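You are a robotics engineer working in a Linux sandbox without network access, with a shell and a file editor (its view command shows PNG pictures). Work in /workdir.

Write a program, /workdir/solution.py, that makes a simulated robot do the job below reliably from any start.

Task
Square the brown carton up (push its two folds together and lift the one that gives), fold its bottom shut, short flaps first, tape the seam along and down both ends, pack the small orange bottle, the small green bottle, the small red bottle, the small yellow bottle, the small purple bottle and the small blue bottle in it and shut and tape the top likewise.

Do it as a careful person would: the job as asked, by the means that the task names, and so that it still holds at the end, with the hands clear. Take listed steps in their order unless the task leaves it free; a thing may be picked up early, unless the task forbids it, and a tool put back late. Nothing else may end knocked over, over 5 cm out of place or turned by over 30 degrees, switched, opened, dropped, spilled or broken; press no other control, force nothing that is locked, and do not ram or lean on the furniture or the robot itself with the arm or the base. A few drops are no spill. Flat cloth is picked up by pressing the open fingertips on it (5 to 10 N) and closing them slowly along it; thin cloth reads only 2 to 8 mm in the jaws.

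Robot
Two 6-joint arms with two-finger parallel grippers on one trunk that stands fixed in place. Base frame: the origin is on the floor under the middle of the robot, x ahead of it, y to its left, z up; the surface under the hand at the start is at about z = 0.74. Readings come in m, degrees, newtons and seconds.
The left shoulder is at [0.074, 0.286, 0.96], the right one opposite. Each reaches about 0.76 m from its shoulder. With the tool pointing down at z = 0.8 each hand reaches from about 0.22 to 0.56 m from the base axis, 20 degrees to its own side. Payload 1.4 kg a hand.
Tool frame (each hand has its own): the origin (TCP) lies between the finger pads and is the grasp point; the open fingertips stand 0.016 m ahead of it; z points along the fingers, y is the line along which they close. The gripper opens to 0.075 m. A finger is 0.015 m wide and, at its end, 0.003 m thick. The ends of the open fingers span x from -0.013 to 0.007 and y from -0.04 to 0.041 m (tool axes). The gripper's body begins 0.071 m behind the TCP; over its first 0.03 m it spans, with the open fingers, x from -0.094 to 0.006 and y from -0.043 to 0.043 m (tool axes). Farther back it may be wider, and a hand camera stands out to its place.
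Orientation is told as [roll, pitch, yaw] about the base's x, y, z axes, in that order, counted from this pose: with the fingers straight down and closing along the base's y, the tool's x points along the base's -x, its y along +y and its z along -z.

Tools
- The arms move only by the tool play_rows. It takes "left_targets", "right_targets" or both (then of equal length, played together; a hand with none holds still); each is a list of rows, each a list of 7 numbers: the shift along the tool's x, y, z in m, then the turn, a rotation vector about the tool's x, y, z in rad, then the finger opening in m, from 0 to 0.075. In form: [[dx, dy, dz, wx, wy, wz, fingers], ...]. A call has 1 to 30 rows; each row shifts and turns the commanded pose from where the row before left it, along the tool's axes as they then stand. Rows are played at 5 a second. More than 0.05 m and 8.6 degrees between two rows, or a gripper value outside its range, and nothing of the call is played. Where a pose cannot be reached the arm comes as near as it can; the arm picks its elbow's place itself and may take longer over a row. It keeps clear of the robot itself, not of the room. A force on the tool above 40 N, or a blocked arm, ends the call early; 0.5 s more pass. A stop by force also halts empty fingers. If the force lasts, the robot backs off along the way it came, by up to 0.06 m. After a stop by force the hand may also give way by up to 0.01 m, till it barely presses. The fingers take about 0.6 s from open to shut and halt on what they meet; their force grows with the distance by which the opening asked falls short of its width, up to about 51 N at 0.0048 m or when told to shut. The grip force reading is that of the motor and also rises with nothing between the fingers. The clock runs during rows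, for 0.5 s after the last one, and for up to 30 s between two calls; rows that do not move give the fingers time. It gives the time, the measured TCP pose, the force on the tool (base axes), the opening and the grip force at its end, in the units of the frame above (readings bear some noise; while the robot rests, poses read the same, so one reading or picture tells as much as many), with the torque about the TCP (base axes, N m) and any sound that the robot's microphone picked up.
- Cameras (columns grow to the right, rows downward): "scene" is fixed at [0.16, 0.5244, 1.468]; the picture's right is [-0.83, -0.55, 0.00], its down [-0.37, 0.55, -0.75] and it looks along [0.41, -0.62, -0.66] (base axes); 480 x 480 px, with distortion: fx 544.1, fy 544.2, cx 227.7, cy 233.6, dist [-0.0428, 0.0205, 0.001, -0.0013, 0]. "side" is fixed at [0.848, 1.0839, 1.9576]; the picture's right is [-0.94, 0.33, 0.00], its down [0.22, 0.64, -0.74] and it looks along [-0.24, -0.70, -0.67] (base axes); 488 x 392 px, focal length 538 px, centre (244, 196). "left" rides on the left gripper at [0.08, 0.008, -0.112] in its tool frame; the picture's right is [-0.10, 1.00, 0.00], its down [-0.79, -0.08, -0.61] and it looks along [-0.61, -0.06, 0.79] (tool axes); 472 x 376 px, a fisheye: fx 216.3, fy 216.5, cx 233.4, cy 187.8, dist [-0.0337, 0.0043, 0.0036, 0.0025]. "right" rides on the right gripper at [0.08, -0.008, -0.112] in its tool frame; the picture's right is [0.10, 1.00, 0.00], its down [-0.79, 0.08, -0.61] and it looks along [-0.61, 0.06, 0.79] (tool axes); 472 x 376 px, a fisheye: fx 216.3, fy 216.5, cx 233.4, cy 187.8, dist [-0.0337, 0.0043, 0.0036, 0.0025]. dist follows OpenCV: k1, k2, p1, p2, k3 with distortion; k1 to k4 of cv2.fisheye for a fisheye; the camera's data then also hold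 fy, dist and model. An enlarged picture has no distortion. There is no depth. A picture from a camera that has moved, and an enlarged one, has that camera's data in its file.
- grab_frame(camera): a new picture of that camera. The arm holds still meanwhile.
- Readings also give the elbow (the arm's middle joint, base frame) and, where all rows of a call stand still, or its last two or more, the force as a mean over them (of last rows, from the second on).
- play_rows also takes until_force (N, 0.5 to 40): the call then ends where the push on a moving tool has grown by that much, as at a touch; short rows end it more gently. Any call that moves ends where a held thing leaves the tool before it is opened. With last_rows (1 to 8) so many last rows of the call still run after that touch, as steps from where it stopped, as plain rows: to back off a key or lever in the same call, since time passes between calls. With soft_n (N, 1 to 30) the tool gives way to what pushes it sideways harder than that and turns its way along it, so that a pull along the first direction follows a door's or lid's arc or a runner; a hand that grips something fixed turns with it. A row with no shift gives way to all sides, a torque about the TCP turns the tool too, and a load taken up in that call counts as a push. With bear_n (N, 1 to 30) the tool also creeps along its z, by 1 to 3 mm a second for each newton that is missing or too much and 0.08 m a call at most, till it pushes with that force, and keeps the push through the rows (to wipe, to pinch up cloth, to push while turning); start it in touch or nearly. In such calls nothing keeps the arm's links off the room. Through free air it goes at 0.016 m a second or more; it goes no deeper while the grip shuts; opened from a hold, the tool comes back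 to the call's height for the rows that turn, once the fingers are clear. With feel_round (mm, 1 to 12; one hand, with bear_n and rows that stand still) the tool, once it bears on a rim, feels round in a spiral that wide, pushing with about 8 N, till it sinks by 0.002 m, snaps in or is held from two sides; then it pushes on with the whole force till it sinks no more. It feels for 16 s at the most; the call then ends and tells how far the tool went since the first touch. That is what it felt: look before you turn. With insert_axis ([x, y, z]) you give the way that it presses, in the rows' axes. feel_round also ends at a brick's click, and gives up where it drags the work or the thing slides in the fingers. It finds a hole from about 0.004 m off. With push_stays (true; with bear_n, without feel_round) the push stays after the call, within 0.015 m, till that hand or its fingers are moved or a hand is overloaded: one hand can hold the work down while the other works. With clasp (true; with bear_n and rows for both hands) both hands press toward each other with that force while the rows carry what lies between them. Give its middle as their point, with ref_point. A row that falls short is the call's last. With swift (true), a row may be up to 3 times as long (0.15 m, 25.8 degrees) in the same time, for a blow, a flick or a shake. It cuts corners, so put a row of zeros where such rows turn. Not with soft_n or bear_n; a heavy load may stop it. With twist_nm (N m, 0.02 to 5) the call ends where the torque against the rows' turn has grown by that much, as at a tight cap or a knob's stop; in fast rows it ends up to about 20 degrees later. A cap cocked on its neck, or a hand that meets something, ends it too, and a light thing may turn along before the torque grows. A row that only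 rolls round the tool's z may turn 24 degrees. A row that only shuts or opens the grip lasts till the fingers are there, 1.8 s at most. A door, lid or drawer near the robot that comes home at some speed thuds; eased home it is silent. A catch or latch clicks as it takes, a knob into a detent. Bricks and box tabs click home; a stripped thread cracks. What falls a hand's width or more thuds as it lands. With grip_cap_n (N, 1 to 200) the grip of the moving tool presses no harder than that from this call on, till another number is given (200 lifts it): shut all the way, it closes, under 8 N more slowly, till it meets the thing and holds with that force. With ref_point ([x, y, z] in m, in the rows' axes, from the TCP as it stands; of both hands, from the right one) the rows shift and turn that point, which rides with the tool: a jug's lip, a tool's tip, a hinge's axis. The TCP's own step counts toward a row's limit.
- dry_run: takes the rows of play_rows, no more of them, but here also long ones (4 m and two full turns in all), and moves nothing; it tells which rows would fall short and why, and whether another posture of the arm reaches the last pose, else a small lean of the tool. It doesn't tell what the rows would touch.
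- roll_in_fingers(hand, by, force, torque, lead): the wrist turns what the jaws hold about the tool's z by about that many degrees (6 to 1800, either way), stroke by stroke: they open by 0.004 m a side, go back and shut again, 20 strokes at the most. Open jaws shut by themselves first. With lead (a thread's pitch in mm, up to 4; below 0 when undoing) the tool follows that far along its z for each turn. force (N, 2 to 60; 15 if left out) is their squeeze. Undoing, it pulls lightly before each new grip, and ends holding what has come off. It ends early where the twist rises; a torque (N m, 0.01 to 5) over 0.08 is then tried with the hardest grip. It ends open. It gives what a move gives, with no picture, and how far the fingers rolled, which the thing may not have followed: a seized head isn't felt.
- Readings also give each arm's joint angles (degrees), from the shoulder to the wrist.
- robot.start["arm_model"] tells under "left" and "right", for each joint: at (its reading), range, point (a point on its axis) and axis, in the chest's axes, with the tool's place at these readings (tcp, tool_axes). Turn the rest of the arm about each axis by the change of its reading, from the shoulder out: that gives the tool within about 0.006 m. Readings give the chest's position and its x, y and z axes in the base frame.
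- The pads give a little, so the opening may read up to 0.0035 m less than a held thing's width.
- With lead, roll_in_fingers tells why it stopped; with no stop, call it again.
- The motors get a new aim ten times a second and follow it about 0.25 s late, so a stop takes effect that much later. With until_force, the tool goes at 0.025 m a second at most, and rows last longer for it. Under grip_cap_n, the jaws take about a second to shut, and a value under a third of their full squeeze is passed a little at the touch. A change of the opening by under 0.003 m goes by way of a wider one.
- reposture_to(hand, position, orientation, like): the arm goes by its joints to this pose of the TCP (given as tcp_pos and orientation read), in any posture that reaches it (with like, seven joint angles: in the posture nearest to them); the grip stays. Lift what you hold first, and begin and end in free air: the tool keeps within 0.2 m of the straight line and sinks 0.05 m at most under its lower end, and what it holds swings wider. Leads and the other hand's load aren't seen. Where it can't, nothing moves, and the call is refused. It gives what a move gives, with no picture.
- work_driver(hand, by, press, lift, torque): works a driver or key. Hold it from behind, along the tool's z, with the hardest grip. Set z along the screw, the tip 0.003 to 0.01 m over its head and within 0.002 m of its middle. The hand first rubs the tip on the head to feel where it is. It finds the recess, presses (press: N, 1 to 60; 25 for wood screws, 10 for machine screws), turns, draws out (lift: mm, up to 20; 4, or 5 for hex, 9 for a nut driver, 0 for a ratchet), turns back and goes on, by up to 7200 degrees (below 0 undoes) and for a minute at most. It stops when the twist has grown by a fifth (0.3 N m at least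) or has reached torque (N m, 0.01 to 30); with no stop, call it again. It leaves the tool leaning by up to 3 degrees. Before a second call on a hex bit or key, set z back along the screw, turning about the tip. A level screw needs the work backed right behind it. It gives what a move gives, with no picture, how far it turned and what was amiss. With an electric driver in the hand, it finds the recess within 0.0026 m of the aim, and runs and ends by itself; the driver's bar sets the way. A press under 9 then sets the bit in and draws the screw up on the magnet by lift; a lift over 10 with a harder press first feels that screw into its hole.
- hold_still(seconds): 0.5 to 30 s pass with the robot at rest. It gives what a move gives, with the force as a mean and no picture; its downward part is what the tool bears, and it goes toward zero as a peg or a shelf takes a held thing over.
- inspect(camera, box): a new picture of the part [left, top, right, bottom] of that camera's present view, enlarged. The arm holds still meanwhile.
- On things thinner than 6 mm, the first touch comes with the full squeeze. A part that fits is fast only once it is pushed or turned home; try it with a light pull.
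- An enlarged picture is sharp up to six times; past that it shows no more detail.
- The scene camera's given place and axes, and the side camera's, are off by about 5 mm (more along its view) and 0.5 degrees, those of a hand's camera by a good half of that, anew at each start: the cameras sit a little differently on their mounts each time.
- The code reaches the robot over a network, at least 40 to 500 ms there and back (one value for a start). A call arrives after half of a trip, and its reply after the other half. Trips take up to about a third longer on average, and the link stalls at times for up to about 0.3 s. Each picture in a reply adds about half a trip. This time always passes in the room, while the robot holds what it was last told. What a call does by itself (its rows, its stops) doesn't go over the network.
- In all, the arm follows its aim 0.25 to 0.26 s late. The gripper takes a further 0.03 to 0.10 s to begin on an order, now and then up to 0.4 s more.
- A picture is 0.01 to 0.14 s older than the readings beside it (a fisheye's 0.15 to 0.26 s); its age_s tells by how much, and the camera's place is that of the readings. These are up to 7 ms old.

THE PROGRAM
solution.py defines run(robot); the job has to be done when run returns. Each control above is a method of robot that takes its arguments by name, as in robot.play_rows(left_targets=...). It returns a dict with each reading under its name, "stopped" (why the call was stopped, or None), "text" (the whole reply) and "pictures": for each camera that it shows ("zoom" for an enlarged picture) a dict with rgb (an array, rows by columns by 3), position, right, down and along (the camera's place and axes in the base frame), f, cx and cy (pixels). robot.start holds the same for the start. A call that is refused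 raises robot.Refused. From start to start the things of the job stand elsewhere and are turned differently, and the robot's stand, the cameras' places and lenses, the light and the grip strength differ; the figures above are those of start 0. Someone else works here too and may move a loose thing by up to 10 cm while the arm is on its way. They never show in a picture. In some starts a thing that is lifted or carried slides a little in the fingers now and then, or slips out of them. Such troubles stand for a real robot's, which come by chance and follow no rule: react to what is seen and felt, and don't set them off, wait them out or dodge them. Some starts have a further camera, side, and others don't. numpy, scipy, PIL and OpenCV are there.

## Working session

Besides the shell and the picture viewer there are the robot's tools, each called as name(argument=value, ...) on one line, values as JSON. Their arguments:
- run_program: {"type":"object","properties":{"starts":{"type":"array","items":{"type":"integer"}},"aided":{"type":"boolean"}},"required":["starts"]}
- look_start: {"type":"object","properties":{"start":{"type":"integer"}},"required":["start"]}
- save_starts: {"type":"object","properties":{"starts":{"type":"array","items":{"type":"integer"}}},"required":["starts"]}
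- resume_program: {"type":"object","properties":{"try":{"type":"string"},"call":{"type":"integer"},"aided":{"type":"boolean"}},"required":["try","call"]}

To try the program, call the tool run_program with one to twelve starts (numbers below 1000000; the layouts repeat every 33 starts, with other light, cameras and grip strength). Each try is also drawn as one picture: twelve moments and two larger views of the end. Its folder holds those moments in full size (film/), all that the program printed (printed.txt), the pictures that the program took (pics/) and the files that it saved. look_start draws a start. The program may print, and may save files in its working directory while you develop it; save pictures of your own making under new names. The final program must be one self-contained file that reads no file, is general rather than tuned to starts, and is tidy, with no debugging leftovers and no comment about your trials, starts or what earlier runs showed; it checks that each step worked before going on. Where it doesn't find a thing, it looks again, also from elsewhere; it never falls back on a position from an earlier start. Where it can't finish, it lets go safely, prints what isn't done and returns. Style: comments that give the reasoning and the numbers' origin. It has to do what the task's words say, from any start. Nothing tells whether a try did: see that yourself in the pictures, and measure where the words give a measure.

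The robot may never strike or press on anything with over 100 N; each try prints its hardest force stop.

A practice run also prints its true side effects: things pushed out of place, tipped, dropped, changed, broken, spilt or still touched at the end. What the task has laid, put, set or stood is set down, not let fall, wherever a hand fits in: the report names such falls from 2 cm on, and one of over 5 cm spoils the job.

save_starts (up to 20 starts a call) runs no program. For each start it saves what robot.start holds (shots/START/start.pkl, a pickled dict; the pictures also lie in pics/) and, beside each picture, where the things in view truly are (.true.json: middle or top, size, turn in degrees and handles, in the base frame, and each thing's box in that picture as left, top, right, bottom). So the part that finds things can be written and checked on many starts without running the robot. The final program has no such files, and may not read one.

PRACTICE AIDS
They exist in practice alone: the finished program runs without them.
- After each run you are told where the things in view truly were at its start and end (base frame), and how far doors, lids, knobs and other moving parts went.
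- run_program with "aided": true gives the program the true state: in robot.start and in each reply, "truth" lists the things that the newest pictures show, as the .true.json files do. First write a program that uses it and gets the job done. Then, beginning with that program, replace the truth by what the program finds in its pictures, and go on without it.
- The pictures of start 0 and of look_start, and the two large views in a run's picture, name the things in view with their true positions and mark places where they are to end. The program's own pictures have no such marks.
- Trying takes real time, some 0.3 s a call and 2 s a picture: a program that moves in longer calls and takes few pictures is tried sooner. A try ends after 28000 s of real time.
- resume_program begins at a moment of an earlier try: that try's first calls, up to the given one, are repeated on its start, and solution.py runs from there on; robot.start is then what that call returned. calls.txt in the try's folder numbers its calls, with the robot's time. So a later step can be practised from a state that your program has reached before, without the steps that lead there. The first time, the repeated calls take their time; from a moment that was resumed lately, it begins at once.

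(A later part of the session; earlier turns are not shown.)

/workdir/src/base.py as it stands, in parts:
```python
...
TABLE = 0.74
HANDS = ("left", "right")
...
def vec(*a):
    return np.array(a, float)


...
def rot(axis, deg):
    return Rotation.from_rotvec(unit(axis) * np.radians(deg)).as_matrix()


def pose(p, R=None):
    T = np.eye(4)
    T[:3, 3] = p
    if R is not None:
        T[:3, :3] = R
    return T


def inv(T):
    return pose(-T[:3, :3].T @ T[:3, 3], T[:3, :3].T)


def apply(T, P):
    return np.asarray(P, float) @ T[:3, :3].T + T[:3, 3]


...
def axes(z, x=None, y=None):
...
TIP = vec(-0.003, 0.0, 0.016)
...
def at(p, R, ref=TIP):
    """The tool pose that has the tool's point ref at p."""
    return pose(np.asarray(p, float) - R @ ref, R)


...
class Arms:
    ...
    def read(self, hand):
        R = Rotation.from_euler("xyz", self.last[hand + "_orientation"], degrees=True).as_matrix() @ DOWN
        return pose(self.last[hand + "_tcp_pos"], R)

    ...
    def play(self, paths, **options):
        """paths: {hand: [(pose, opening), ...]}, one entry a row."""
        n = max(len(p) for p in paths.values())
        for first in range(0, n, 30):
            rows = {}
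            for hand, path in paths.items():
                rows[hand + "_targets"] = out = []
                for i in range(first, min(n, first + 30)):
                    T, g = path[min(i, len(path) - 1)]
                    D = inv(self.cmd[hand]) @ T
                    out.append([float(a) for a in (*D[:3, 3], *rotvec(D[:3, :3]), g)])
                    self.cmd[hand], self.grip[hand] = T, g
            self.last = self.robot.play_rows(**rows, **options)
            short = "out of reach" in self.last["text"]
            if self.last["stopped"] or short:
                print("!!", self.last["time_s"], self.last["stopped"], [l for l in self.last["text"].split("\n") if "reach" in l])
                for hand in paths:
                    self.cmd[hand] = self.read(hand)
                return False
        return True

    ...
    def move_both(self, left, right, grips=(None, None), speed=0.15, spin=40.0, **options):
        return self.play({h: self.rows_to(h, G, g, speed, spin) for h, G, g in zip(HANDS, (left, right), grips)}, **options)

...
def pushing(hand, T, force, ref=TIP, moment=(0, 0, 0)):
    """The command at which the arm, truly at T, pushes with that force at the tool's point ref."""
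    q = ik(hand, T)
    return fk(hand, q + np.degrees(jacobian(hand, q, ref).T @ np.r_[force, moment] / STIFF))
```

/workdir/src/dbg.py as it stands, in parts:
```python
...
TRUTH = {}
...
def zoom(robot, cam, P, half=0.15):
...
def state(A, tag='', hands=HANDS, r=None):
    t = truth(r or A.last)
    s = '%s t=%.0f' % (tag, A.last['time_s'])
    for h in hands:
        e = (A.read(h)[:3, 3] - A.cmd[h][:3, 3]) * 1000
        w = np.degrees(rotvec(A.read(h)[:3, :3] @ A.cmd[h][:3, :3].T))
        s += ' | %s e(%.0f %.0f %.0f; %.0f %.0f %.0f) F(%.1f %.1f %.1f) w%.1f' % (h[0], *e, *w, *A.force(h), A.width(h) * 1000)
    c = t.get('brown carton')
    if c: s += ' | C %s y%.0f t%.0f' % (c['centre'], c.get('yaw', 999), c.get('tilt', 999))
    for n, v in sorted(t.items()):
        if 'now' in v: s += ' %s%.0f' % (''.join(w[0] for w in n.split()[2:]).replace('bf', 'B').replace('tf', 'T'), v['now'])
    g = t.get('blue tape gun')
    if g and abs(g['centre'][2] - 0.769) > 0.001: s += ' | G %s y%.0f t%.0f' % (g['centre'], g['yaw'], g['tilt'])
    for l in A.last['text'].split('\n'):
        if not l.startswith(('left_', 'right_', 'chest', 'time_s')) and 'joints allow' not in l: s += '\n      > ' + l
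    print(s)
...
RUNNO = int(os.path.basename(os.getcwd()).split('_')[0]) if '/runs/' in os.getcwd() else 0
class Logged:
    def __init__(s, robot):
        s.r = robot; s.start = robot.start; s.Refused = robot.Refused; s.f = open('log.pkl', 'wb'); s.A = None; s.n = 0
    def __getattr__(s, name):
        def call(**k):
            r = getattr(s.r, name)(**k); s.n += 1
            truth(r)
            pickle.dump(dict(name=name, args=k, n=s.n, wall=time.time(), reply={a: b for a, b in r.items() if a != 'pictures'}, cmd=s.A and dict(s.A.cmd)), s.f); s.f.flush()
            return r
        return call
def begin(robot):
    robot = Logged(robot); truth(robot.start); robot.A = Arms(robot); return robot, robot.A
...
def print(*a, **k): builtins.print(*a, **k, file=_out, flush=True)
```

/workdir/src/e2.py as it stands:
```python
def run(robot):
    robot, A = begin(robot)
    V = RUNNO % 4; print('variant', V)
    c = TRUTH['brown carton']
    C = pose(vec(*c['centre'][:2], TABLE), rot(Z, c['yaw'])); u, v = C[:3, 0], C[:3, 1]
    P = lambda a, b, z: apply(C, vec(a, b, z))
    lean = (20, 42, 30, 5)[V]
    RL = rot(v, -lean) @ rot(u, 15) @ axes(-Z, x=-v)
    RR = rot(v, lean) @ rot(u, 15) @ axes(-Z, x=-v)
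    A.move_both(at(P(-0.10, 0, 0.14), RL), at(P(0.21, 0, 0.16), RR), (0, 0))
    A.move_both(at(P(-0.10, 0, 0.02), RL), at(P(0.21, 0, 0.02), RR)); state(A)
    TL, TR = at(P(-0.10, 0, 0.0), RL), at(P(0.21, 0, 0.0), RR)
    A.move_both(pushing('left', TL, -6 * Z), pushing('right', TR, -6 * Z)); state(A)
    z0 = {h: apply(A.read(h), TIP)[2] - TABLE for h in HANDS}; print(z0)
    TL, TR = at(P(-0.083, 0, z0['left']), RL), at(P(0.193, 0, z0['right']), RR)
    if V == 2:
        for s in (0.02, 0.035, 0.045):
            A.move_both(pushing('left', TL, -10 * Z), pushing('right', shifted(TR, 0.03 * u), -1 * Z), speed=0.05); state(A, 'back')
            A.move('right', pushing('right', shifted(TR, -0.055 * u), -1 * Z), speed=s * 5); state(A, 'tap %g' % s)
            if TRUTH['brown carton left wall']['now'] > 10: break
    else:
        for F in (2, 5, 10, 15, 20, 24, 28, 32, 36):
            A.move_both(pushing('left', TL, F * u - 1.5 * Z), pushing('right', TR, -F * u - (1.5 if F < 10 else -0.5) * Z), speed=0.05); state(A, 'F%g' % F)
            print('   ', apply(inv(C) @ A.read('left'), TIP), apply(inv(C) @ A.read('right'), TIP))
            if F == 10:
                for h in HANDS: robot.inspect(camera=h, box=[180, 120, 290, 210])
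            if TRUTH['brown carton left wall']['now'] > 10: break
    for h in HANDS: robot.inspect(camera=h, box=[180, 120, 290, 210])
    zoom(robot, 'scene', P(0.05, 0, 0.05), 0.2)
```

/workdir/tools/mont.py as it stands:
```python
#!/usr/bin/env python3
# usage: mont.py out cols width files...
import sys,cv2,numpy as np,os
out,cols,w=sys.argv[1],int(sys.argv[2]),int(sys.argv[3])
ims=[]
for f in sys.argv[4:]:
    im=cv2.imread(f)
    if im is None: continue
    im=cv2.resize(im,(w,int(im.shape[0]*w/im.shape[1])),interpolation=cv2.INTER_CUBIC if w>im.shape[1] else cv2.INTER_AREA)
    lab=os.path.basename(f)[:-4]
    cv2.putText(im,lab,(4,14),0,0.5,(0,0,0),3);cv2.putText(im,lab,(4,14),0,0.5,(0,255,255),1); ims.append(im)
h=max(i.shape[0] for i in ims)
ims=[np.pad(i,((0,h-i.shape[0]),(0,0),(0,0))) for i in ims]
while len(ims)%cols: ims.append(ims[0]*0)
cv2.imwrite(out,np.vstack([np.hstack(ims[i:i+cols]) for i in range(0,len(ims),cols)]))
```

View /workdir/v/a.png

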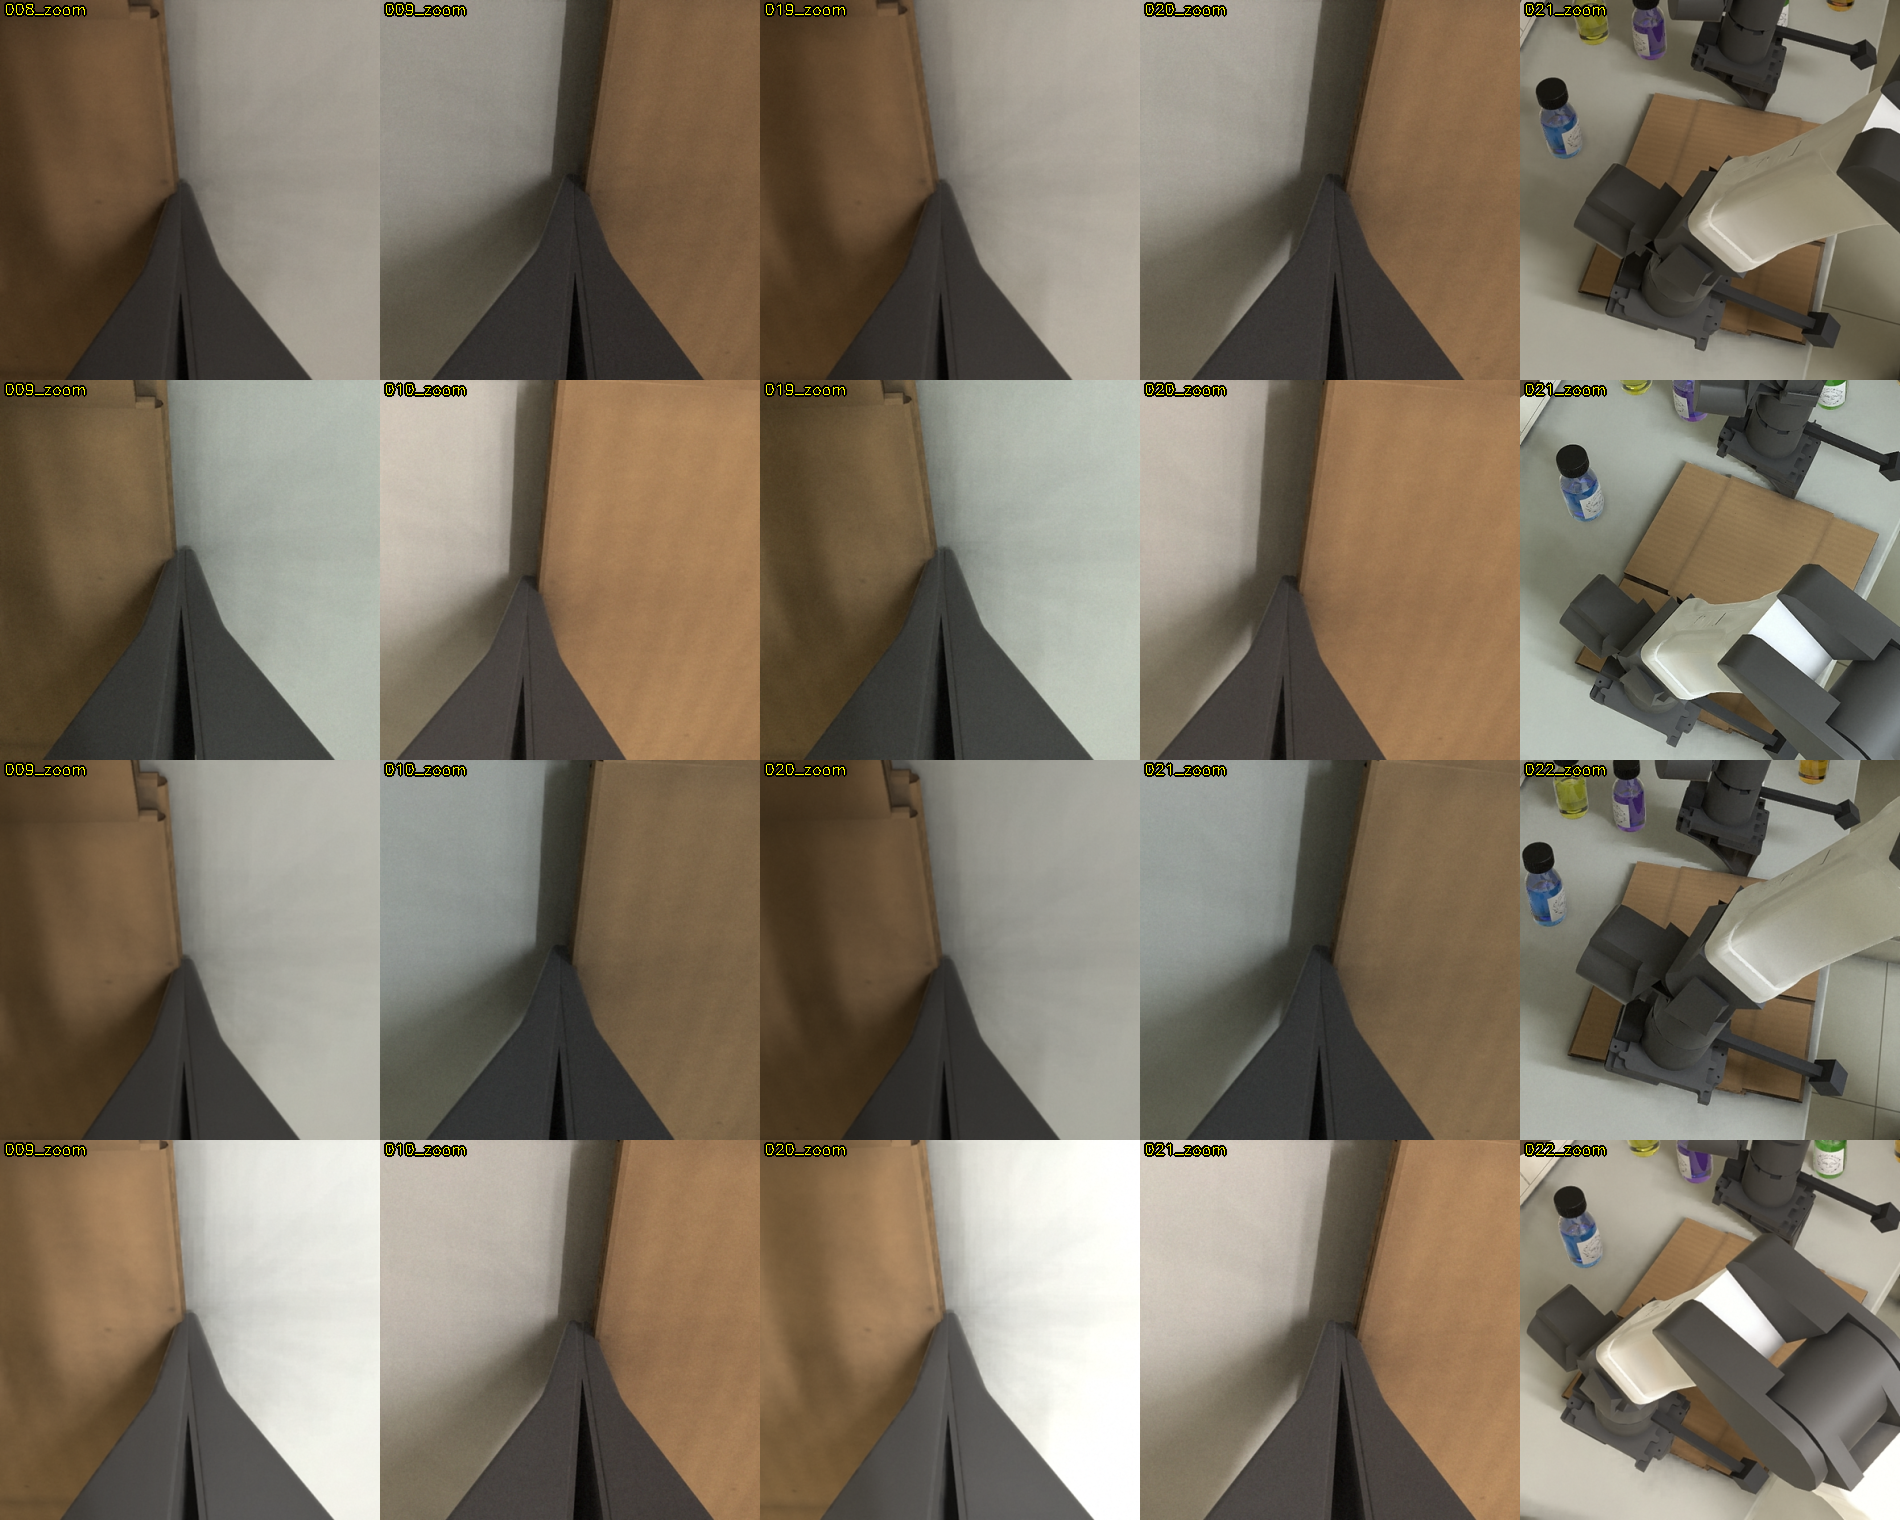

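```bash
cd /workdir; python3 - <<'E'
import re
s=open('src/dbg.py').read()
s=s.replace("class Logged:","STARTNO = int(os.getcwd().split('start')[-1].split('_')[0]) if RUNNO else 0\nVAR = STARTNO // 33 % 4\nclass Logged:")
s=s.replace("if 'now' in v: s +=","if 'now' in v and abs(v['now']) > 0.5 and n[13:] not in ('back wall', 'right wall' if 'brown carton left wall' in t else ''): s +=")
s=s.replace("('left_', 'right_', 'chest', 'time_s')","('left_', 'right_', 'chest', 'time_s', 'stop', 'left hand out', 'right hand out')")
open('src/dbg.py','w').write(s)
s=open('src/base.py').read()
s=s.replace('''self.last["stopped"], [l for''','''str(self.last["stopped"])[:95], [l[:6] + l[50:] for''')
open('src/base.py','w').write(s)
s=open('src/e2.py').read()
s=s.replace("RUNNO % 4","VAR").replace("lean = (20, 42, 30, 5)[V]","lean = (24, 42, 24, 15)[V]; leanr = (24, 42, 30, 42)[V]").replace("rot(v, lean) @","rot(v, leanr) @")
s=s.replace("-6 * Z)); state(A)","-6 * Z), speed=0.04); state(A)").replace("(2, 5, 10, 15, 20, 24, 28, 32, 36)","(3, 10, 15, 19, 23, 27, 31, 35)")
s=s.replace("            print('   ', apply(inv(C) @ A.read('left'), TIP), apply(inv(C) @ A.read('right'), TIP))\n","            if A.last['stopped']: break\n")
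open('src/e2.py','w').write(s)
E
tools/mk base.py dbg.py e2.py
```

```text
(no output)
```

run_program(starts=[5,38,71,104], aided=true)

```text
start 5: the program ran to its end; ended at 17 s after 15 calls; force stops 0; side effects: order carton is still touched; order carton right is still touched; order carton left is still touched; picture: runs/008_start5/film.png
truly, at the start (base frame, m): brown carton middle [0.481, 0.116, 0.742], turned -89.0 degrees; small orange bottle middle [0.412, -0.312, 0.793], turned -34.0 degrees; brown carton inside top [0.425, 0.115, 0.798], turned -89.0 degrees; small green bottle middle [0.491, -0.244, 0.793], turned -158.0 degrees; small red bottle middle [0.644, -0.321, 0.793], turned 69.0 degrees; small yellow bottle middle [0.715, -0.163, 0.793], turned 74.0 degrees; small purple bottle middle [0.632, -0.158, 0.793], turned 142.0 degrees; small blue bottle middle [0.678, 0.016, 0.793], turned -94.0 degrees; brown carton front bottom flap middle [0.39, 0.114, 0.742], turned to 0.0 degrees (shut 90.0, open 0.0); brown carton back bottom flap middle [0.393, 0.004, 0.749], turned to 0.0 degrees (shut 90.0, open 0.0); brown carton left bottom flap middle [0.394, 0.139, 0.748], turned to 0.0 degrees (shut 90.0, open 0.0); brown carton left wall middle [0.481, 0.141, 0.748], turned to 2.0 degrees (shut 90.0, open 0.0); brown carton back wall middle [0.483, 0.006, 0.749], turned to 178.0 degrees (shut 90.0, open 0.0); brown carton left top flap middle [0.568, 0.142, 0.748], turned to 0.0 degrees (shut 90.0, open 0.0); brown carton front top flap middle [0.572, 0.117, 0.742], turned to 0.0 degrees (shut 90.0, open 0.0); brown carton back top flap middle [0.574, 0.008, 0.749], turned to 0.0 degrees (shut 90.0, open 0.0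)
truly, at the end (base frame, m): brown carton middle [0.483, 0.112, 0.742], turned -89.0 degrees; small orange bottle middle [0.412, -0.312, 0.793], turned -34.0 degrees; brown carton inside top [0.427, 0.111, 0.799], turned -89.0 degrees; small green bottle middle [0.491, -0.244, 0.793], turned -158.0 degrees; small red bottle middle [0.644, -0.321, 0.793], turned 69.0 degrees; small yellow bottle middle [0.715, -0.163, 0.793], turned 74.0 degrees; small purple bottle middle [0.632, -0.158, 0.793], turned 142.0 degrees; small blue bottle middle [0.678, 0.016, 0.793], turned -94.0 degrees; brown carton right wall middle [0.485, -0.023, 0.743], turned to 2.0 degrees (shut 90.0, open 0.0); brown carton left wall middle [0.483, 0.137, 0.748], turned to 2.0 degrees (shut 90.0, open 0.0); brown carton back wall middle [0.485, 0.002, 0.749], turned to 178.0 degrees (shut 90.0, open 0.0); brown carton left bottom flap middle [0.396, 0.136, 0.748], turned to 0.0 degrees (shut 90.0, open 0.0); brown carton right bottom flap middle [0.398, -0.024, 0.743], turned to -0.0 degrees (shut 90.0, open 0.0); brown carton back bottom flap middle [0.394, 0.001, 0.749], turned to 0.0 degrees (shut 90.0, open 0.0); brown carton front bottom flap middle [0.393, 0.111, 0.742], turned to -0.0 degrees (shut 90.0, open 0.0); brown carton left top flap middle [0.57, 0.138, 0.748], turned to 0.0 degrees (shut 90.0, open 0.0)
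truly, parts that move: brown carton front bottom flap turns from 90 (shut) to 0 (open) degrees: 0 at the start, 0 to 0 on the way, -0 at the end; brown carton back bottom flap turns from 90 (shut) to 0 (open) degrees: 0 at the start, 0 to 0 on the way, 0 at the end; brown carton left bottom flap turns from 90 (shut) to 0 (open) degrees: 0 at the start, 0 to 0 on the way, 0 at the end; brown carton left wall turns from 90 (shut) to 0 (open) degrees: 2 at the start, 2 to 2 on the way, 2 at the end; brown carton back wall turns from 90 (shut) to 0 (open) degrees: 178 at the start, 178 to 178 on the way, 178 at the end; brown carton left top flap turns from 90 (shut) to 0 (open) degrees: 0 at the start, 0 to 0 on the way, 0 at the end; brown carton front top flap turns from 90 (shut) to 0 (open) degrees: 0 at the start, 0 to 0 on the way, -0 at the end; brown carton back top flap turns from 90 (shut) to 0 (open) degrees: 0 at the start, 0 to 0 on the way, 0 at the end

start 38: the program ran to its end; ended at 17 s after 16 calls; force stops 0; side effects: order carton right is still touched; order carton left is still touched; picture: runs/008_start38/film.png
truly, at the start (base frame, m): brown carton middle [0.481, 0.116, 0.742], turned -89.0 degrees; small orange bottle middle [0.412, -0.312, 0.793], turned -34.0 degrees; brown carton inside top [0.425, 0.115, 0.798], turned -89.0 degrees; small green bottle middle [0.491, -0.244, 0.793], turned -158.0 degrees; small red bottle middle [0.644, -0.321, 0.793], turned 69.0 degrees; small yellow bottle middle [0.715, -0.163, 0.793], turned 74.0 degrees; small purple bottle middle [0.632, -0.158, 0.793], turned 142.0 degrees; small blue bottle middle [0.678, 0.016, 0.793], turned -94.0 degrees; brown carton back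 bottom flap middle [0.393, 0.004, 0.749], turned to 0.0 degrees (shut 90.0, open 0.0); brown carton front bottom flap middle [0.39, 0.114, 0.742], turned to 0.0 degrees (shut 90.0, open 0.0); brown carton left bottom flap middle [0.394, 0.139, 0.748], turned to 0.0 degrees (shut 90.0, open 0.0); brown carton back wall middle [0.483, 0.006, 0.749], turned to 178.0 degrees (shut 90.0, open 0.0); brown carton left wall middle [0.481, 0.141, 0.748], turned to 2.0 degrees (shut 90.0, open 0.0); brown carton right wall middle [0.484, -0.02, 0.744], turned to 2.0 degrees (shut 90.0, open 0.0); brown carton back top flap middle [0.574, 0.008, 0.749], turned to 0.0 degrees (shut 90.0, open 0.0); brown carton left top flap middle [0.568, 0.142, 0.748], turned to 0.0 degrees (shut 90.0, open 0.0)
truly, at the end (base frame, m): brown carton middle [0.482, 0.116, 0.742], turned -89.0 degrees; small orange bottle middle [0.412, -0.312, 0.793], turned -34.0 degrees; brown carton inside top [0.426, 0.114, 0.799], turned -89.0 degrees; small green bottle middle [0.491, -0.244, 0.793], turned -158.0 degrees; small red bottle middle [0.644, -0.321, 0.793], turned 69.0 degrees; small yellow bottle middle [0.715, -0.163, 0.793], turned 74.0 degrees; small purple bottle middle [0.632, -0.158, 0.793], turned 142.0 degrees; small blue bottle middle [0.678, 0.016, 0.793], turned -94.0 degrees; brown carton right wall middle [0.485, -0.02, 0.744], turned to 2.0 degrees (shut 90.0, open 0.0); brown carton left wall middle [0.482, 0.141, 0.748], turned to 2.0 degrees (shut 90.0, open 0.0); brown carton back wall middle [0.485, 0.006, 0.75], turned to 178.0 degrees (shut 90.0, open 0.0); brown carton right bottom flap middle [0.399, -0.021, 0.744], turned to -0.0 degrees (shut 90.0, open 0.0);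 brown carton left bottom flap middle [0.395, 0.139, 0.748], turned to 0.0 degrees (shut 90.0, open 0.0); brown carton back bottom flap middle [0.394, 0.004, 0.75], turned to 0.0 degrees (shut 90.0, open 0.0); brown carton left top flap middle [0.569, 0.143, 0.748], turned to 0.0 degrees (shut 90.0, open 0.0); brown carton front bottom flap middle [0.392, 0.114, 0.742], turned to 0.0 degrees (shut 90.0, open 0.0)
truly, parts that move: brown carton back bottom flap turns from 90 (shut) to 0 (open) degrees: 0 at the start, 0 to 0 on the way, 0 at the end; brown carton front bottom flap turns from 90 (shut) to 0 (open) degrees: 0 at the start, 0 to 0 on the way, 0 at the end; brown carton left bottom flap turns from 90 (shut) to 0 (open) degrees: 0 at the start, 0 to 0 on the way, 0 at the end; brown carton back wall turns from 90 (shut) to 0 (open) degrees: 178 at the start, 178 to 178 on the way, 178 at the end; brown carton left wall turns from 90 (shut) to 0 (open) degrees: 2 at the start, 2 to 2 on the way, 2 at the end; brown carton right wall turns from 90 (shut) to 0 (open) degrees: 2 at the start, 2 to 2 on the way, 2 at the end; brown carton back top flap turns from 90 (shut) to 0 (open) degrees: 0 at the start, 0 to 0 on the way, 0 at the end; brown carton left top flap turns from 90 (shut) to 0 (open) degrees: 0 at the start, 0 to 0 on the way, 0 at the end

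start 71: the program ran to its end; ended at 19 s after 12 calls; force stops 2, the hardest at 40 N; side effects: order carton is still touched; order carton right is still touched; picture: runs/008_start71/film.png
truly, at the start (base frame, m): brown carton middle [0.481, 0.116, 0.742], turned -89.0 degrees; small orange bottle middle [0.412, -0.312, 0.793], turned -34.0 degrees; brown carton inside top [0.425, 0.115, 0.798], turned -89.0 degrees; small green bottle middle [0.491, -0.244, 0.793], turned -158.0 degrees; small red bottle middle [0.644, -0.321, 0.793], turned 69.0 degrees; small yellow bottle middle [0.715, -0.163, 0.793], turned 74.0 degrees; small purple bottle middle [0.632, -0.158, 0.793], turned 142.0 degrees; small blue bottle middle [0.678, 0.016, 0.793], turned -94.0 degrees; brown carton back bottom flap middle [0.393, 0.004, 0.749], turned to 0.0 degrees (shut 90.0, open 0.0); brown carton front bottom flap middle [0.39, 0.114, 0.742], turned to 0.0 degrees (shut 90.0, open 0.0); brown carton left bottom flap middle [0.394, 0.139, 0.748], turned to 0.0 degrees (shut 90.0, open 0.0); brown carton back wall middle [0.483, 0.006, 0.749], turned to 178.0 degrees (shut 90.0, open 0.0); brown carton left wall middle [0.481, 0.141, 0.748], turned to 2.0 degrees (shut 90.0, open 0.0); brown carton right wall middle [0.484, -0.02, 0.744], turned to 2.0 degrees (shut 90.0, open 0.0); brown carton back top flap middle [0.574, 0.008, 0.749], turned to 0.0 degrees (shut 90.0, open 0.0); brown carton left top flap middle [0.568, 0.142, 0.748], turned to 0.0 degrees (shut 90.0, open 0.0)
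truly, at the end (base frame, m): small orange bottle middle [0.412, -0.312, 0.793], turned -34.0 degrees; brown carton inside top [0.426, 0.137, 0.8], turned -90.0 degrees; small green bottle middle [0.491, -0.244, 0.793], turned -158.0 degrees; small red bottle middle [0.644, -0.321, 0.793], turned 69.0 degrees; small yellow bottle middle [0.715, -0.163, 0.793], turned 74.0 degrees; small purple bottle middle [0.632, -0.158, 0.793], turned 142.0 degrees; small blue bottle middle [0.678, 0.016, 0.793], turned -94.0 degrees; brown carton right wall middle [0.484, 0.003, 0.743], turned to 2.0 degrees (shut 90.0, open 0.0); brown carton left wall middle [0.483, 0.164, 0.749], turned to 2.0 degrees (shut 90.0, open 0.0); brown carton back wall middle [0.483, 0.029, 0.749], turned to 178.0 degrees (shut 90.0, open 0.0); brown carton left bottom flap middle [0.396, 0.163, 0.749], turned to 0.0 degrees (shut 90.0, open 0.0); brown carton right bottom flap middle [0.397, 0.003, 0.743], turned to 0.0 degrees (shut 90.0, open 0.0); brown carton front bottom flap middle [0.392, 0.138, 0.743], turned to 0.0 degrees (shut 90.0, open 0.0); brown carton back bottom flap middle [0.393, 0.028, 0.749], turned to 0.0 degrees (shut 90.0, open 0.0); brown carton left top flap middle [0.569, 0.164, 0.749], turned to 0.0 degrees (shut 90.0, open 0.0); brown carton back top flap middle [0.574, 0.029, 0.749], turned to 0.0 degrees (shut 90.0, open 0.0)
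truly, parts that move: brown carton back bottom flap turns from 90 (shut) to 0 (open) degrees: 0 at the start, 0 to 0 on the way, 0 at the end; brown carton front bottom flap turns from 90 (shut) to 0 (open) degrees: 0 at the start, 0 to 0 on the way, 0 at the end; brown carton left bottom flap turns from 90 (shut) to 0 (open) degrees: 0 at the start, 0 to 0 on the way, 0 at the end; brown carton back wall turns from 90 (shut) to 0 (open) degrees: 178 at the start, 178 to 178 on the way, 178 at the end; brown carton left wall turns from 90 (shut) to 0 (open) degrees: 2 at the start, 2 to 2 on the way, 2 at the end; brown carton right wall turns from 90 (shut) to 0 (open) degrees: 2 at the start, 2 to 2 on the way, 2 at the end; brown carton back top flap turns from 90 (shut) to 0 (open) degrees: 0 at the start, 0 to 0 on the way, 0 at the end; brown carton left top flap turns from 90 (shut) to 0 (open) degrees: 0 at the start, 0 to 0 on the way, 0 at the end

start 104: the program ran to its end; ended at 22 s after 16 calls; force stops 0; side effects: order carton right is still touched; order carton left is still touched; picture: runs/008_start104/film.png
truly, at the start (base frame, m): brown carton middle [0.481, 0.116, 0.742], turned -89.0 degrees; small orange bottle middle [0.412, -0.312, 0.793], turned -34.0 degrees; brown carton inside top [0.425, 0.115, 0.798], turned -89.0 degrees; small green bottle middle [0.491, -0.244, 0.793], turned -158.0 degrees; small red bottle middle [0.644, -0.321, 0.793], turned 69.0 degrees; small yellow bottle middle [0.715, -0.163, 0.793], turned 74.0 degrees; small purple bottle middle [0.632, -0.158, 0.793], turned 142.0 degrees; small blue bottle middle [0.678, 0.016, 0.793], turned -94.0 degrees; folded blue t-shirt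 middle [0.495, 0.615, 0.771], turned -179.0 degrees; blue tape gun middle [0.537, 0.359, 0.769], turned 13.0 degrees; folded white t-shirt middle [0.501, 0.61, 0.75], turned 179.0 degrees; brown carton left bottom flap middle [0.394, 0.139, 0.748], turned to 0.0 degrees (shut 90.0, open 0.0); brown carton front bottom flap middle [0.39, 0.114, 0.742], turned to 0.0 degrees (shut 90.0, open 0.0); brown carton left wall middle [0.481, 0.141, 0.748], turned to 2.0 degrees (shut 90.0, open 0.0)
truly, at the end (base frame, m): brown carton middle [0.484, 0.115, 0.742], turned -89.0 degrees; small orange bottle middle [0.412, -0.312, 0.793], turned -34.0 degrees; brown carton inside top [0.428, 0.114, 0.798], turned -89.0 degrees; small green bottle middle [0.491, -0.244, 0.793], turned -158.0 degrees; small red bottle middle [0.644, -0.321, 0.793], turned 69.0 degrees; small yellow bottle middle [0.715, -0.163, 0.793], turned 74.0 degrees; small purple bottle middle [0.632, -0.158, 0.793], turned 142.0 degrees; small blue bottle middle [0.678, 0.016, 0.793], turned -94.0 degrees; brown carton left wall middle [0.484, 0.14, 0.748], turned to 2.0 degrees (shut 90.0, open 0.0); brown carton right wall middle [0.487, -0.02, 0.744], turned to 2.0 degrees (shut 90.0, open 0.0); brown carton left bottom flap middle [0.397, 0.139, 0.748], turned to 0.0 degrees (shut 90.0, open 0.0); brown carton back wall middle [0.486, 0.005, 0.749], turned to 178.0 degrees (shut 90.0, open 0.0); brown carton right bottom flap middle [0.4, -0.021, 0.744], turned to -0.0 degrees (shut 90.0, open 0.0); brown carton front bottom flap middle [0.393, 0.114, 0.742], turned to 0.0 degrees (shut 90.0, open 0.0); brown carton left top flap middle [0.571, 0.142, 0.748], turned to 0.0 degrees (shut 90.0, open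 0.0); brown carton back bottom flap middle [0.396, 0.004, 0.749], turned to 0.0 degrees (shut 90.0, open 0.0)
truly, parts that move: brown carton left bottom flap turns from 90 (shut) to 0 (open) degrees: 0 at the start, 0 to 0 on the way, 0 at the end; brown carton front bottom flap turns from 90 (shut) to 0 (open) degrees: 0 at the start, 0 to 0 on the way, 0 at the end; brown carton left wall turns from 90 (shut) to 0 (open) degrees: 2 at the start, 2 to 2 on the way, 2 at the end; brown carton right wall turns from 90 (shut) to 0 (open) degrees: 2 at the start, 2 to 2 on the way, 2 at the end; brown carton back wall turns from 90 (shut) to 0 (open) degrees: 178 at the start, 178 to 178 on the way, 178 at the end; brown carton left top flap turns from 90 (shut) to 0 (open) degrees: 0 at the start, 0 to 0 on the way, 0 at the end; brown carton back bottom flap turns from 90 (shut) to 0 (open) degrees: 0 at the start, 0 to 0 on the way, 0 at the end; brown carton front top flap turns from 90 (shut) to 0 (open) degrees: 0 at the start, 0 to 0 on the way, 0 at the end
```

```bash
cd /workdir; for d in $(tools/last 4); do cat ${d}out.txt | grep -v "^ t"; done; tools/mont.py v/a.png 5 320 $(for d in $(tools/last 4); do ls ${d}pics/*zoom.png; done)
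```

```text
variant 0
{'left': np.float64(-0.003434303342691236), 'right': np.float64(0.004759700822476232)}
F3 t=8 | l e(3 6 4; 1 -1 0) F(0.5 1.7 0.7) w0.0 | r e(-4 -9 2; -2 0 -0) F(-1.2 -1.3 -0.2) w0.0 | C [0.483, 0.112, 0.743] y-90 t1 lw2
F10 t=10 | l e(7 37 -7; 8 -1 3) F(-0.3 9.6 0.9) w0.0 | r e(-6 -46 -22; -10 2 -4) F(-1.6 -10.4 -0.1) w0.0 | C [0.483, 0.112, 0.742] y-90 t1 lw2
F15 t=11 | l e(12 57 -15; 12 -2 5) F(0.1 12.7 0.0) w0.0 | r e(-0 -68 -35; -14 2 -6) F(-1.4 -12.7 -0.4) w0.0 | C [0.483, 0.112, 0.742] y-89 t0 lw2
F19 t=13 | l e(17 73 -23; 16 -2 7) F(0.5 17.1 0.5) w0.0 | r e(5 -85 -46; -18 3 -9) F(-1.6 -17.7 -0.4) w0.0 | C [0.483, 0.112, 0.742] y-89 t0 lw2
F23 t=14 | l e(23 88 -32; 19 -3 8) F(-1.0 20.4 0.5) w0.0 | r e(12 -101 -58; -21 2 -11) F(0.0 -20.9 0.0) w0.0 | C [0.483, 0.112, 0.742] y-89 t0 lw2
F27 t=15 | l e(29 103 -41; 23 -4 10) F(-0.2 23.9 0.4) w0.0 | r e(20 -116 -70; -25 2 -14) F(-1.1 -25.0 -0.6) w0.0 | C [0.483, 0.112, 0.742] y-89 t0 lw2
!! 16.8 stopped in row 3 (right hand): the arm was blocked (hand on something outside); the commanded p []
F31 t=17 | l e(0 0 0; 0 0 0) F(-0.4 3.0 0.4) w0.0 | r e(0 0 0; 0 0 0) F(-0.6 -2.5 -0.4) w0.0 | C [0.483, 0.112, 0.742] y-89 t0 lw2
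variant 1
{'left': np.float64(-0.004042835788648946), 'right': np.float64(0.005365017542271255)}
F3 t=9 | l e(5 6 5; 1 -1 0) F(1.2 1.7 0.2) w0.0 | r e(-1 -4 4; -1 -0 -0) F(-0.2 -1.6 0.0) w0.0 | C [0.482, 0.116, 0.742] y-89 t0 lw2
F10 t=10 | l e(14 30 -5; 6 -2 3) F(1.3 6.7 -0.1) w0.0 | r e(3 -32 -19; -7 1 -4) F(-0.3 -6.9 1.0) w0.0 | C [0.482, 0.116, 0.742] y-89 t0 lw2
F15 t=12 | l e(21 46 -14; 10 -3 5) F(0.2 11.9 1.4) w0.0 | r e(10 -48 -29; -10 1 -7) F(-1.1 -12.1 -0.7) w0.0 | C [0.482, 0.116, 0.742] y-89 t0 lw2
F19 t=13 | l e(27 58 -21; 13 -4 6) F(-0.1 16.1 2.0) w0.0 | r e(17 -60 -38; -13 1 -9) F(-0.1 -15.7 0.9) w0.0 | C [0.482, 0.116, 0.742] y-89 t0 lw2
F23 t=14 | l e(34 70 -28; 16 -5 8) F(-0.2 20.0 2.8) w0.0 | r e(24 -71 -47; -15 1 -12) F(-1.0 -20.0 0.0) w0.0 | C [0.482, 0.116, 0.742] y-89 t0 lw2
F27 t=15 | l e(41 81 -35; 19 -7 10) F(-0.5 24.5 2.5) w0.0 | r e(33 -82 -56; -18 0 -14) F(-0.2 -23.0 -0.5) w0.0 | C [0.482, 0.116, 0.742] y-89 t0 lw2
F31 t=16 | l e(48 91 -43; 21 -8 11) F(-0.6 27.8 2.9) w0.0 | r e(41 -92 -64; -20 -0 -17) F(-0.1 -27.4 0.4) w0.0 | C [0.482, 0.116, 0.742] y-89 t0 lw2
F35 t=17 | l e(55 101 -51; 24 -9 13) F(-0.1 30.6 2.0) w0.0 | r e(51 -101 -73; -23 -1 -19) F(-0.6 -30.3 0.1) w0.0 | C [0.482, 0.116, 0.742] y-89 t0 lw2
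variant 2
{'left': np.float64(-0.0033547304082127694), 'right': np.float64(0.00462174797588033)}
back t=10 | l e(18 4 30; -3 -3 1) F(-2.9 7.1 17.9) w0.0 | r e(0 5 6; 0 0 -0) F(1.0 0.1 -0.3) w0.0 | C [0.481, 0.116, 0.742] y-89 t0 lw2
!! 11.3 stopped in row 4 (right hand): the force on the tool passed its limit at 40 N (the readings are []
tap 0.02 t=11 | l e(18 4 30; -3 -3 1) F(-1.6 2.4 5.7) w0.0 | r e(0 0 0; 0 0 0) F(0.8 0.5 -0.2) w0.0 | C [0.482, 0.123, 0.742] y-89 t0 lw2
back t=13 | l e(18 4 31; -3 -3 1) F(-1.0 0.7 0.7) w0.0 | r e(4 7 7; 1 -0 0) F(2.1 3.3 2.4) w0.0 | C [0.482, 0.123, 0.742] y-89 t0 lw2
!! 14.4 stopped in row 3 (right hand): the force on the tool passed its limit at 40 N (the readings are []
tap 0.035 t=14 | l e(18 4 31; -3 -3 1) F(-0.2 0.7 -0.6) w0.0 | r e(0 0 0; 0 0 0) F(0.4 -0.2 0.4) w0.0 | C [0.482, 0.123, 0.742] y-89 t0 lw2
back t=16 | l e(19 4 31; -3 -3 1) F(0.0 0.0 0.0) w0.0 | r e(5 9 7; 3 -1 0) F(1.9 2.9 1.1) w0.0 | C [0.482, 0.123, 0.742] y-89 t0 lw2
tap 0.045 t=17 | l e(19 7 31; -3 -3 1) F(0.0 1.5 1.0) w0.0 | r e(-1 -21 9; -1 -1 1) F(-3.1 -6.0 4.9) w0.0 | C [0.483, 0.139, 0.743] y-90 t1 lw2
variant 3
{'left': np.float64(-0.0028201276536792275), 'right': np.float64(0.005301501381123175)}
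F3 t=10 | l e(-7 32 2; 5 2 1) F(-3.3 8.8 10.1) w0.0 | r e(-1 -4 5; -1 -0 0) F(-0.2 -0.2 1.0) w0.0 | C [0.481, 0.117, 0.742] y-89 t0 lw2
F10 t=11 | l e(-1 46 -6; 10 0 3) F(-0.9 8.7 0.3) w0.0 | r e(5 -32 -16; -6 1 -4) F(-1.5 -8.3 0.4) w0.0 | C [0.484, 0.116, 0.742] y-89 t0 lw2
F15 t=14 | l e(2 69 -15; 14 0 5) F(-1.7 12.5 2.1) w0.0 | r e(13 -49 -27; -10 1 -7) F(-0.1 -12.7 0.5) w0.0 | C [0.484, 0.116, 0.742] y-89 t0 lw2
F19 t=15 | l e(6 87 -23; 18 -0 7) F(-2.4 16.9 1.3) w0.0 | r e(19 -60 -35; -12 0 -9) F(-0.8 -17.2 0.3) w0.0 | C [0.484, 0.116, 0.742] y-89 t0 lw2
F23 t=16 | l e(11 104 -32; 22 -1 8) F(-1.8 20.7 1.3) w0.0 | r e(27 -72 -44; -15 0 -12) F(-0.3 -20.5 0.9) w0.0 | C [0.484, 0.116, 0.742] y-89 t0 lw2
F27 t=18 | l e(17 120 -41; 26 -1 10) F(-2.8 24.5 1.8) w0.0 | r e(35 -83 -53; -17 -0 -14) F(-1.0 -24.2 1.2) w0.0 | C [0.484, 0.116, 0.742] y-89 t0 lw2
F31 t=19 | l e(23 135 -51; 29 -2 12) F(-1.1 27.1 2.7) w0.0 | r e(44 -93 -62; -20 -1 -17) F(-1.2 -27.1 1.7) w0.0 | C [0.484, 0.115, 0.742] y-89 t0 lw2
!! 20.4 stopped in row 3 (left hand): the arm was blocked; the commanded pose is now the measured one []
F35 t=20 | l e(0 0 0; 0 0 0) F(-0.2 5.3 0.3) w0.0 | r e(0 0 0; 0 0 0) F(0.8 -4.2 0.3) w0.0 | C [0.484, 0.115, 0.742] y-89 t0 lw2
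```

View /workdir/v/a.png

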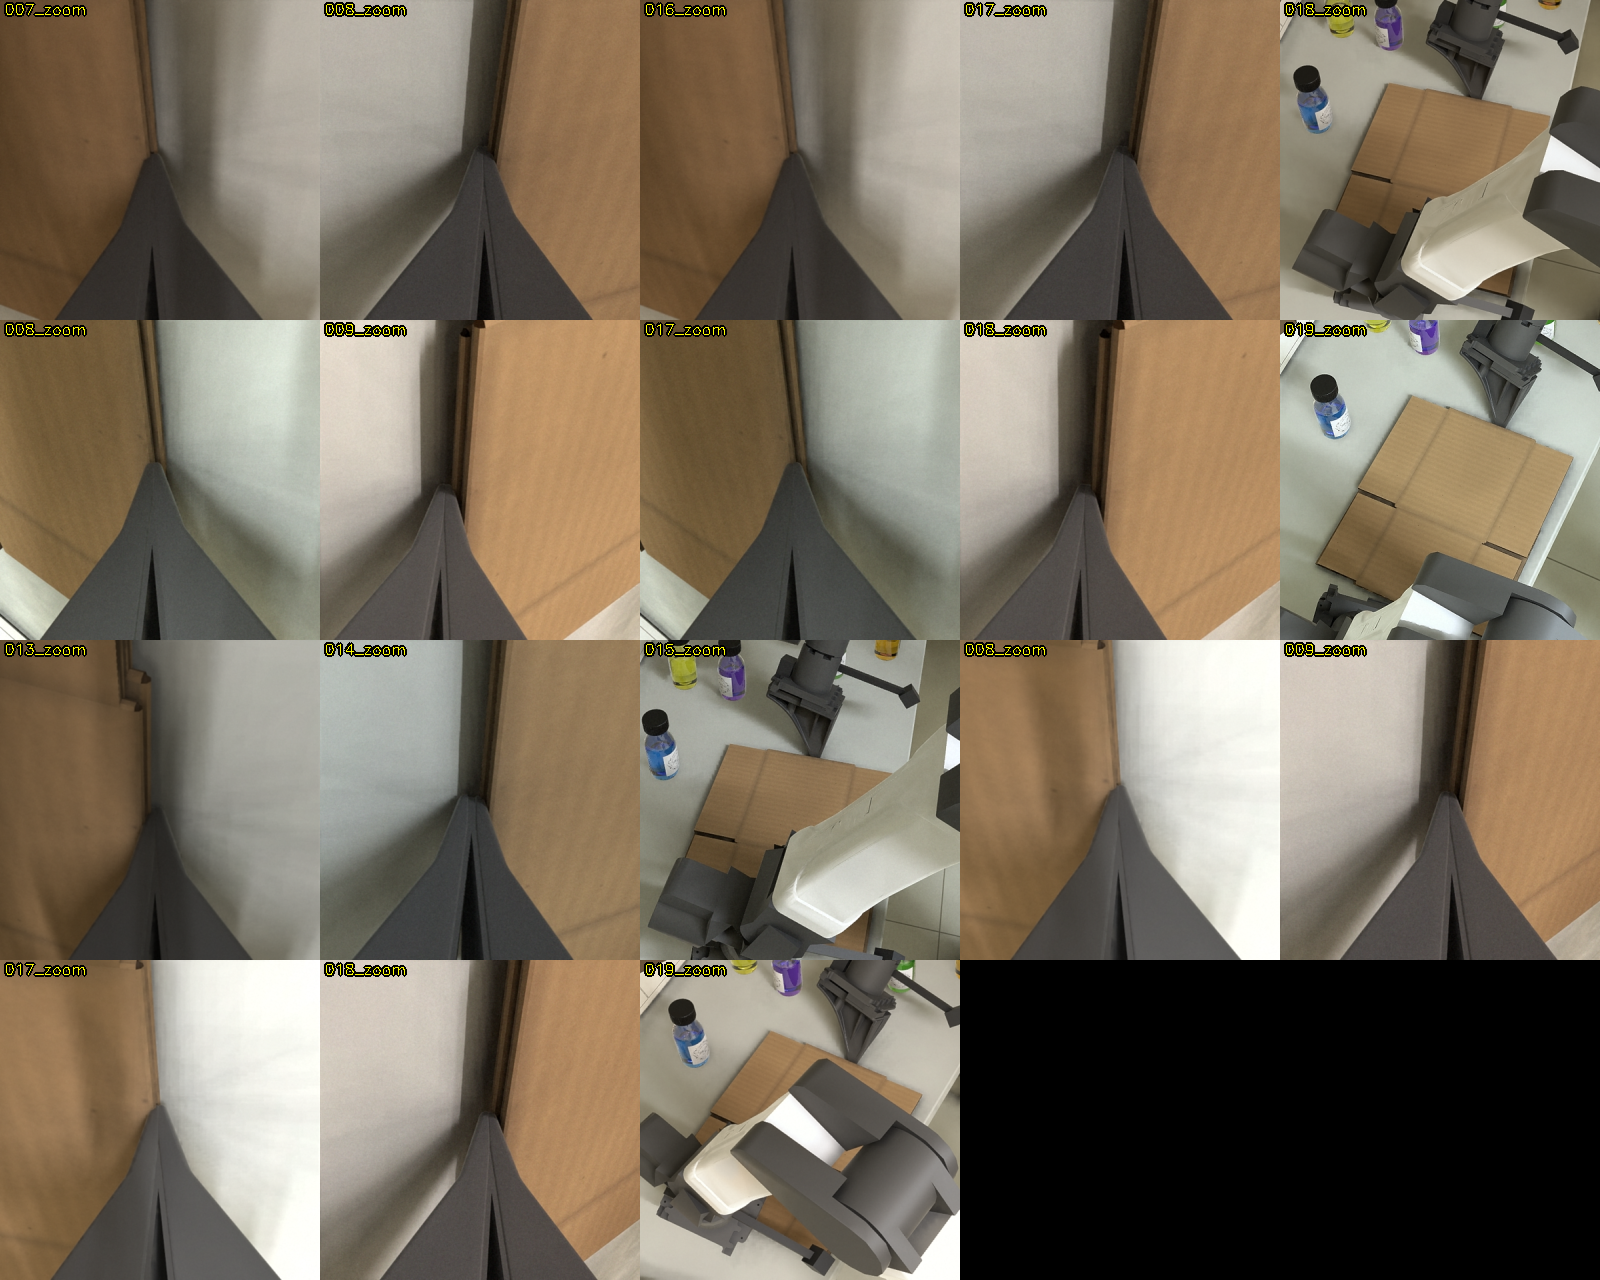

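```bash
cd /workdir; cat > src/e3.py <<'E'

def run(robot):
    robot, A = begin(robot)
    V = VAR; print('variant', V)
    c = TRUTH['brown carton']
    C = pose(vec(*c['centre'][:2], TABLE), rot(Z, c['yaw'])); u, v = C[:3, 0], C[:3, 1]
    P = lambda a, b, z: apply(C, vec(a, b, z))
    RL = lambda l: rot(v, -l) @ rot(u, 5) @ axes(-Z, x=-v)
    RR = lambda l: rot(v, l) @ rot(u, 5) @ axes(-Z, x=-v)
    l0 = (40, 22)[V % 2]
    A.move_both(at(P(-0.10, 0, 0.14), RL(l0)), at(P(0.21, 0, 0.16), RR(l0)), (0, 0))
    A.move_both(at(P(-0.10, 0, 0.02), RL(l0)), at(P(0.21, 0, 0.02), RR(l0)))
    TL, TR = at(P(-0.10, 0, 0.0), RL(l0)), at(P(0.21, 0, 0.0), RR(l0))
    A.move_both(pushing('left', TL, -3 * Z), pushing('right', TR, -2 * Z), speed=0.04)
    z0 = {h: apply(A.read(h), TIP)[2] - TABLE for h in HANDS}; print(z0)
    def go(F, zl, zr, ll=l0, lr=l0, fz=0, back=0, fl=-1.5):
        TL, TR = at(P(-0.083, 0, z0['left'] + zl), RL(ll)), at(P(0.19 + back, 0, z0['right'] + zr), RR(lr))
        A.move_both(pushing('left', TL, F * u + fl * Z), pushing('right', TR, -F * u + fz * Z), speed=0.07)
    def opened(): return TRUTH['brown carton left wall']['now'] > 6
    def hgt(h): return (apply(A.read(h), TIP)[2] - TABLE - z0[h]) * 1000
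    if V % 2 == 0:
        for zr in (0, 0.004, 0.007, 0.009, 0.011, 0.013):
            go(0, 0, zr, back=0.012); go(3, 0, zr); a = hgt('right')
            go(10, 0, zr); go(12, 0, zr + 0.015, fz=3); state(A, 'h %.1f' % a)
            if opened(): break
            go(22, 0, zr + 0.015, fz=3); state(A, '   22')
            if opened(): break
            go(8, 0, 0)
    else:
        go(3, 0, 0); go(10, 0, 0); go(14, 0, 0.015, fz=3); state(A, 'lifted')
        for ll, lr in ((30, 22), (30, 12), (22, 12), (40, 12), (40, 22), (40, 35), (30, 35), (22, 35), (14, 35), (14, 12)):
            if opened(): break
            go(16, 0, 0.015, ll, lr, fz=3); state(A, '%d %d' % (ll, lr))
    for h in HANDS: robot.inspect(camera=h, box=[190, 90, 270, 155])
    zoom(robot, 'scene', P(0.05, 0, 0.05), 0.2)
E
tools/mk base.py dbg.py e3.py
```

```text
(no output)
```

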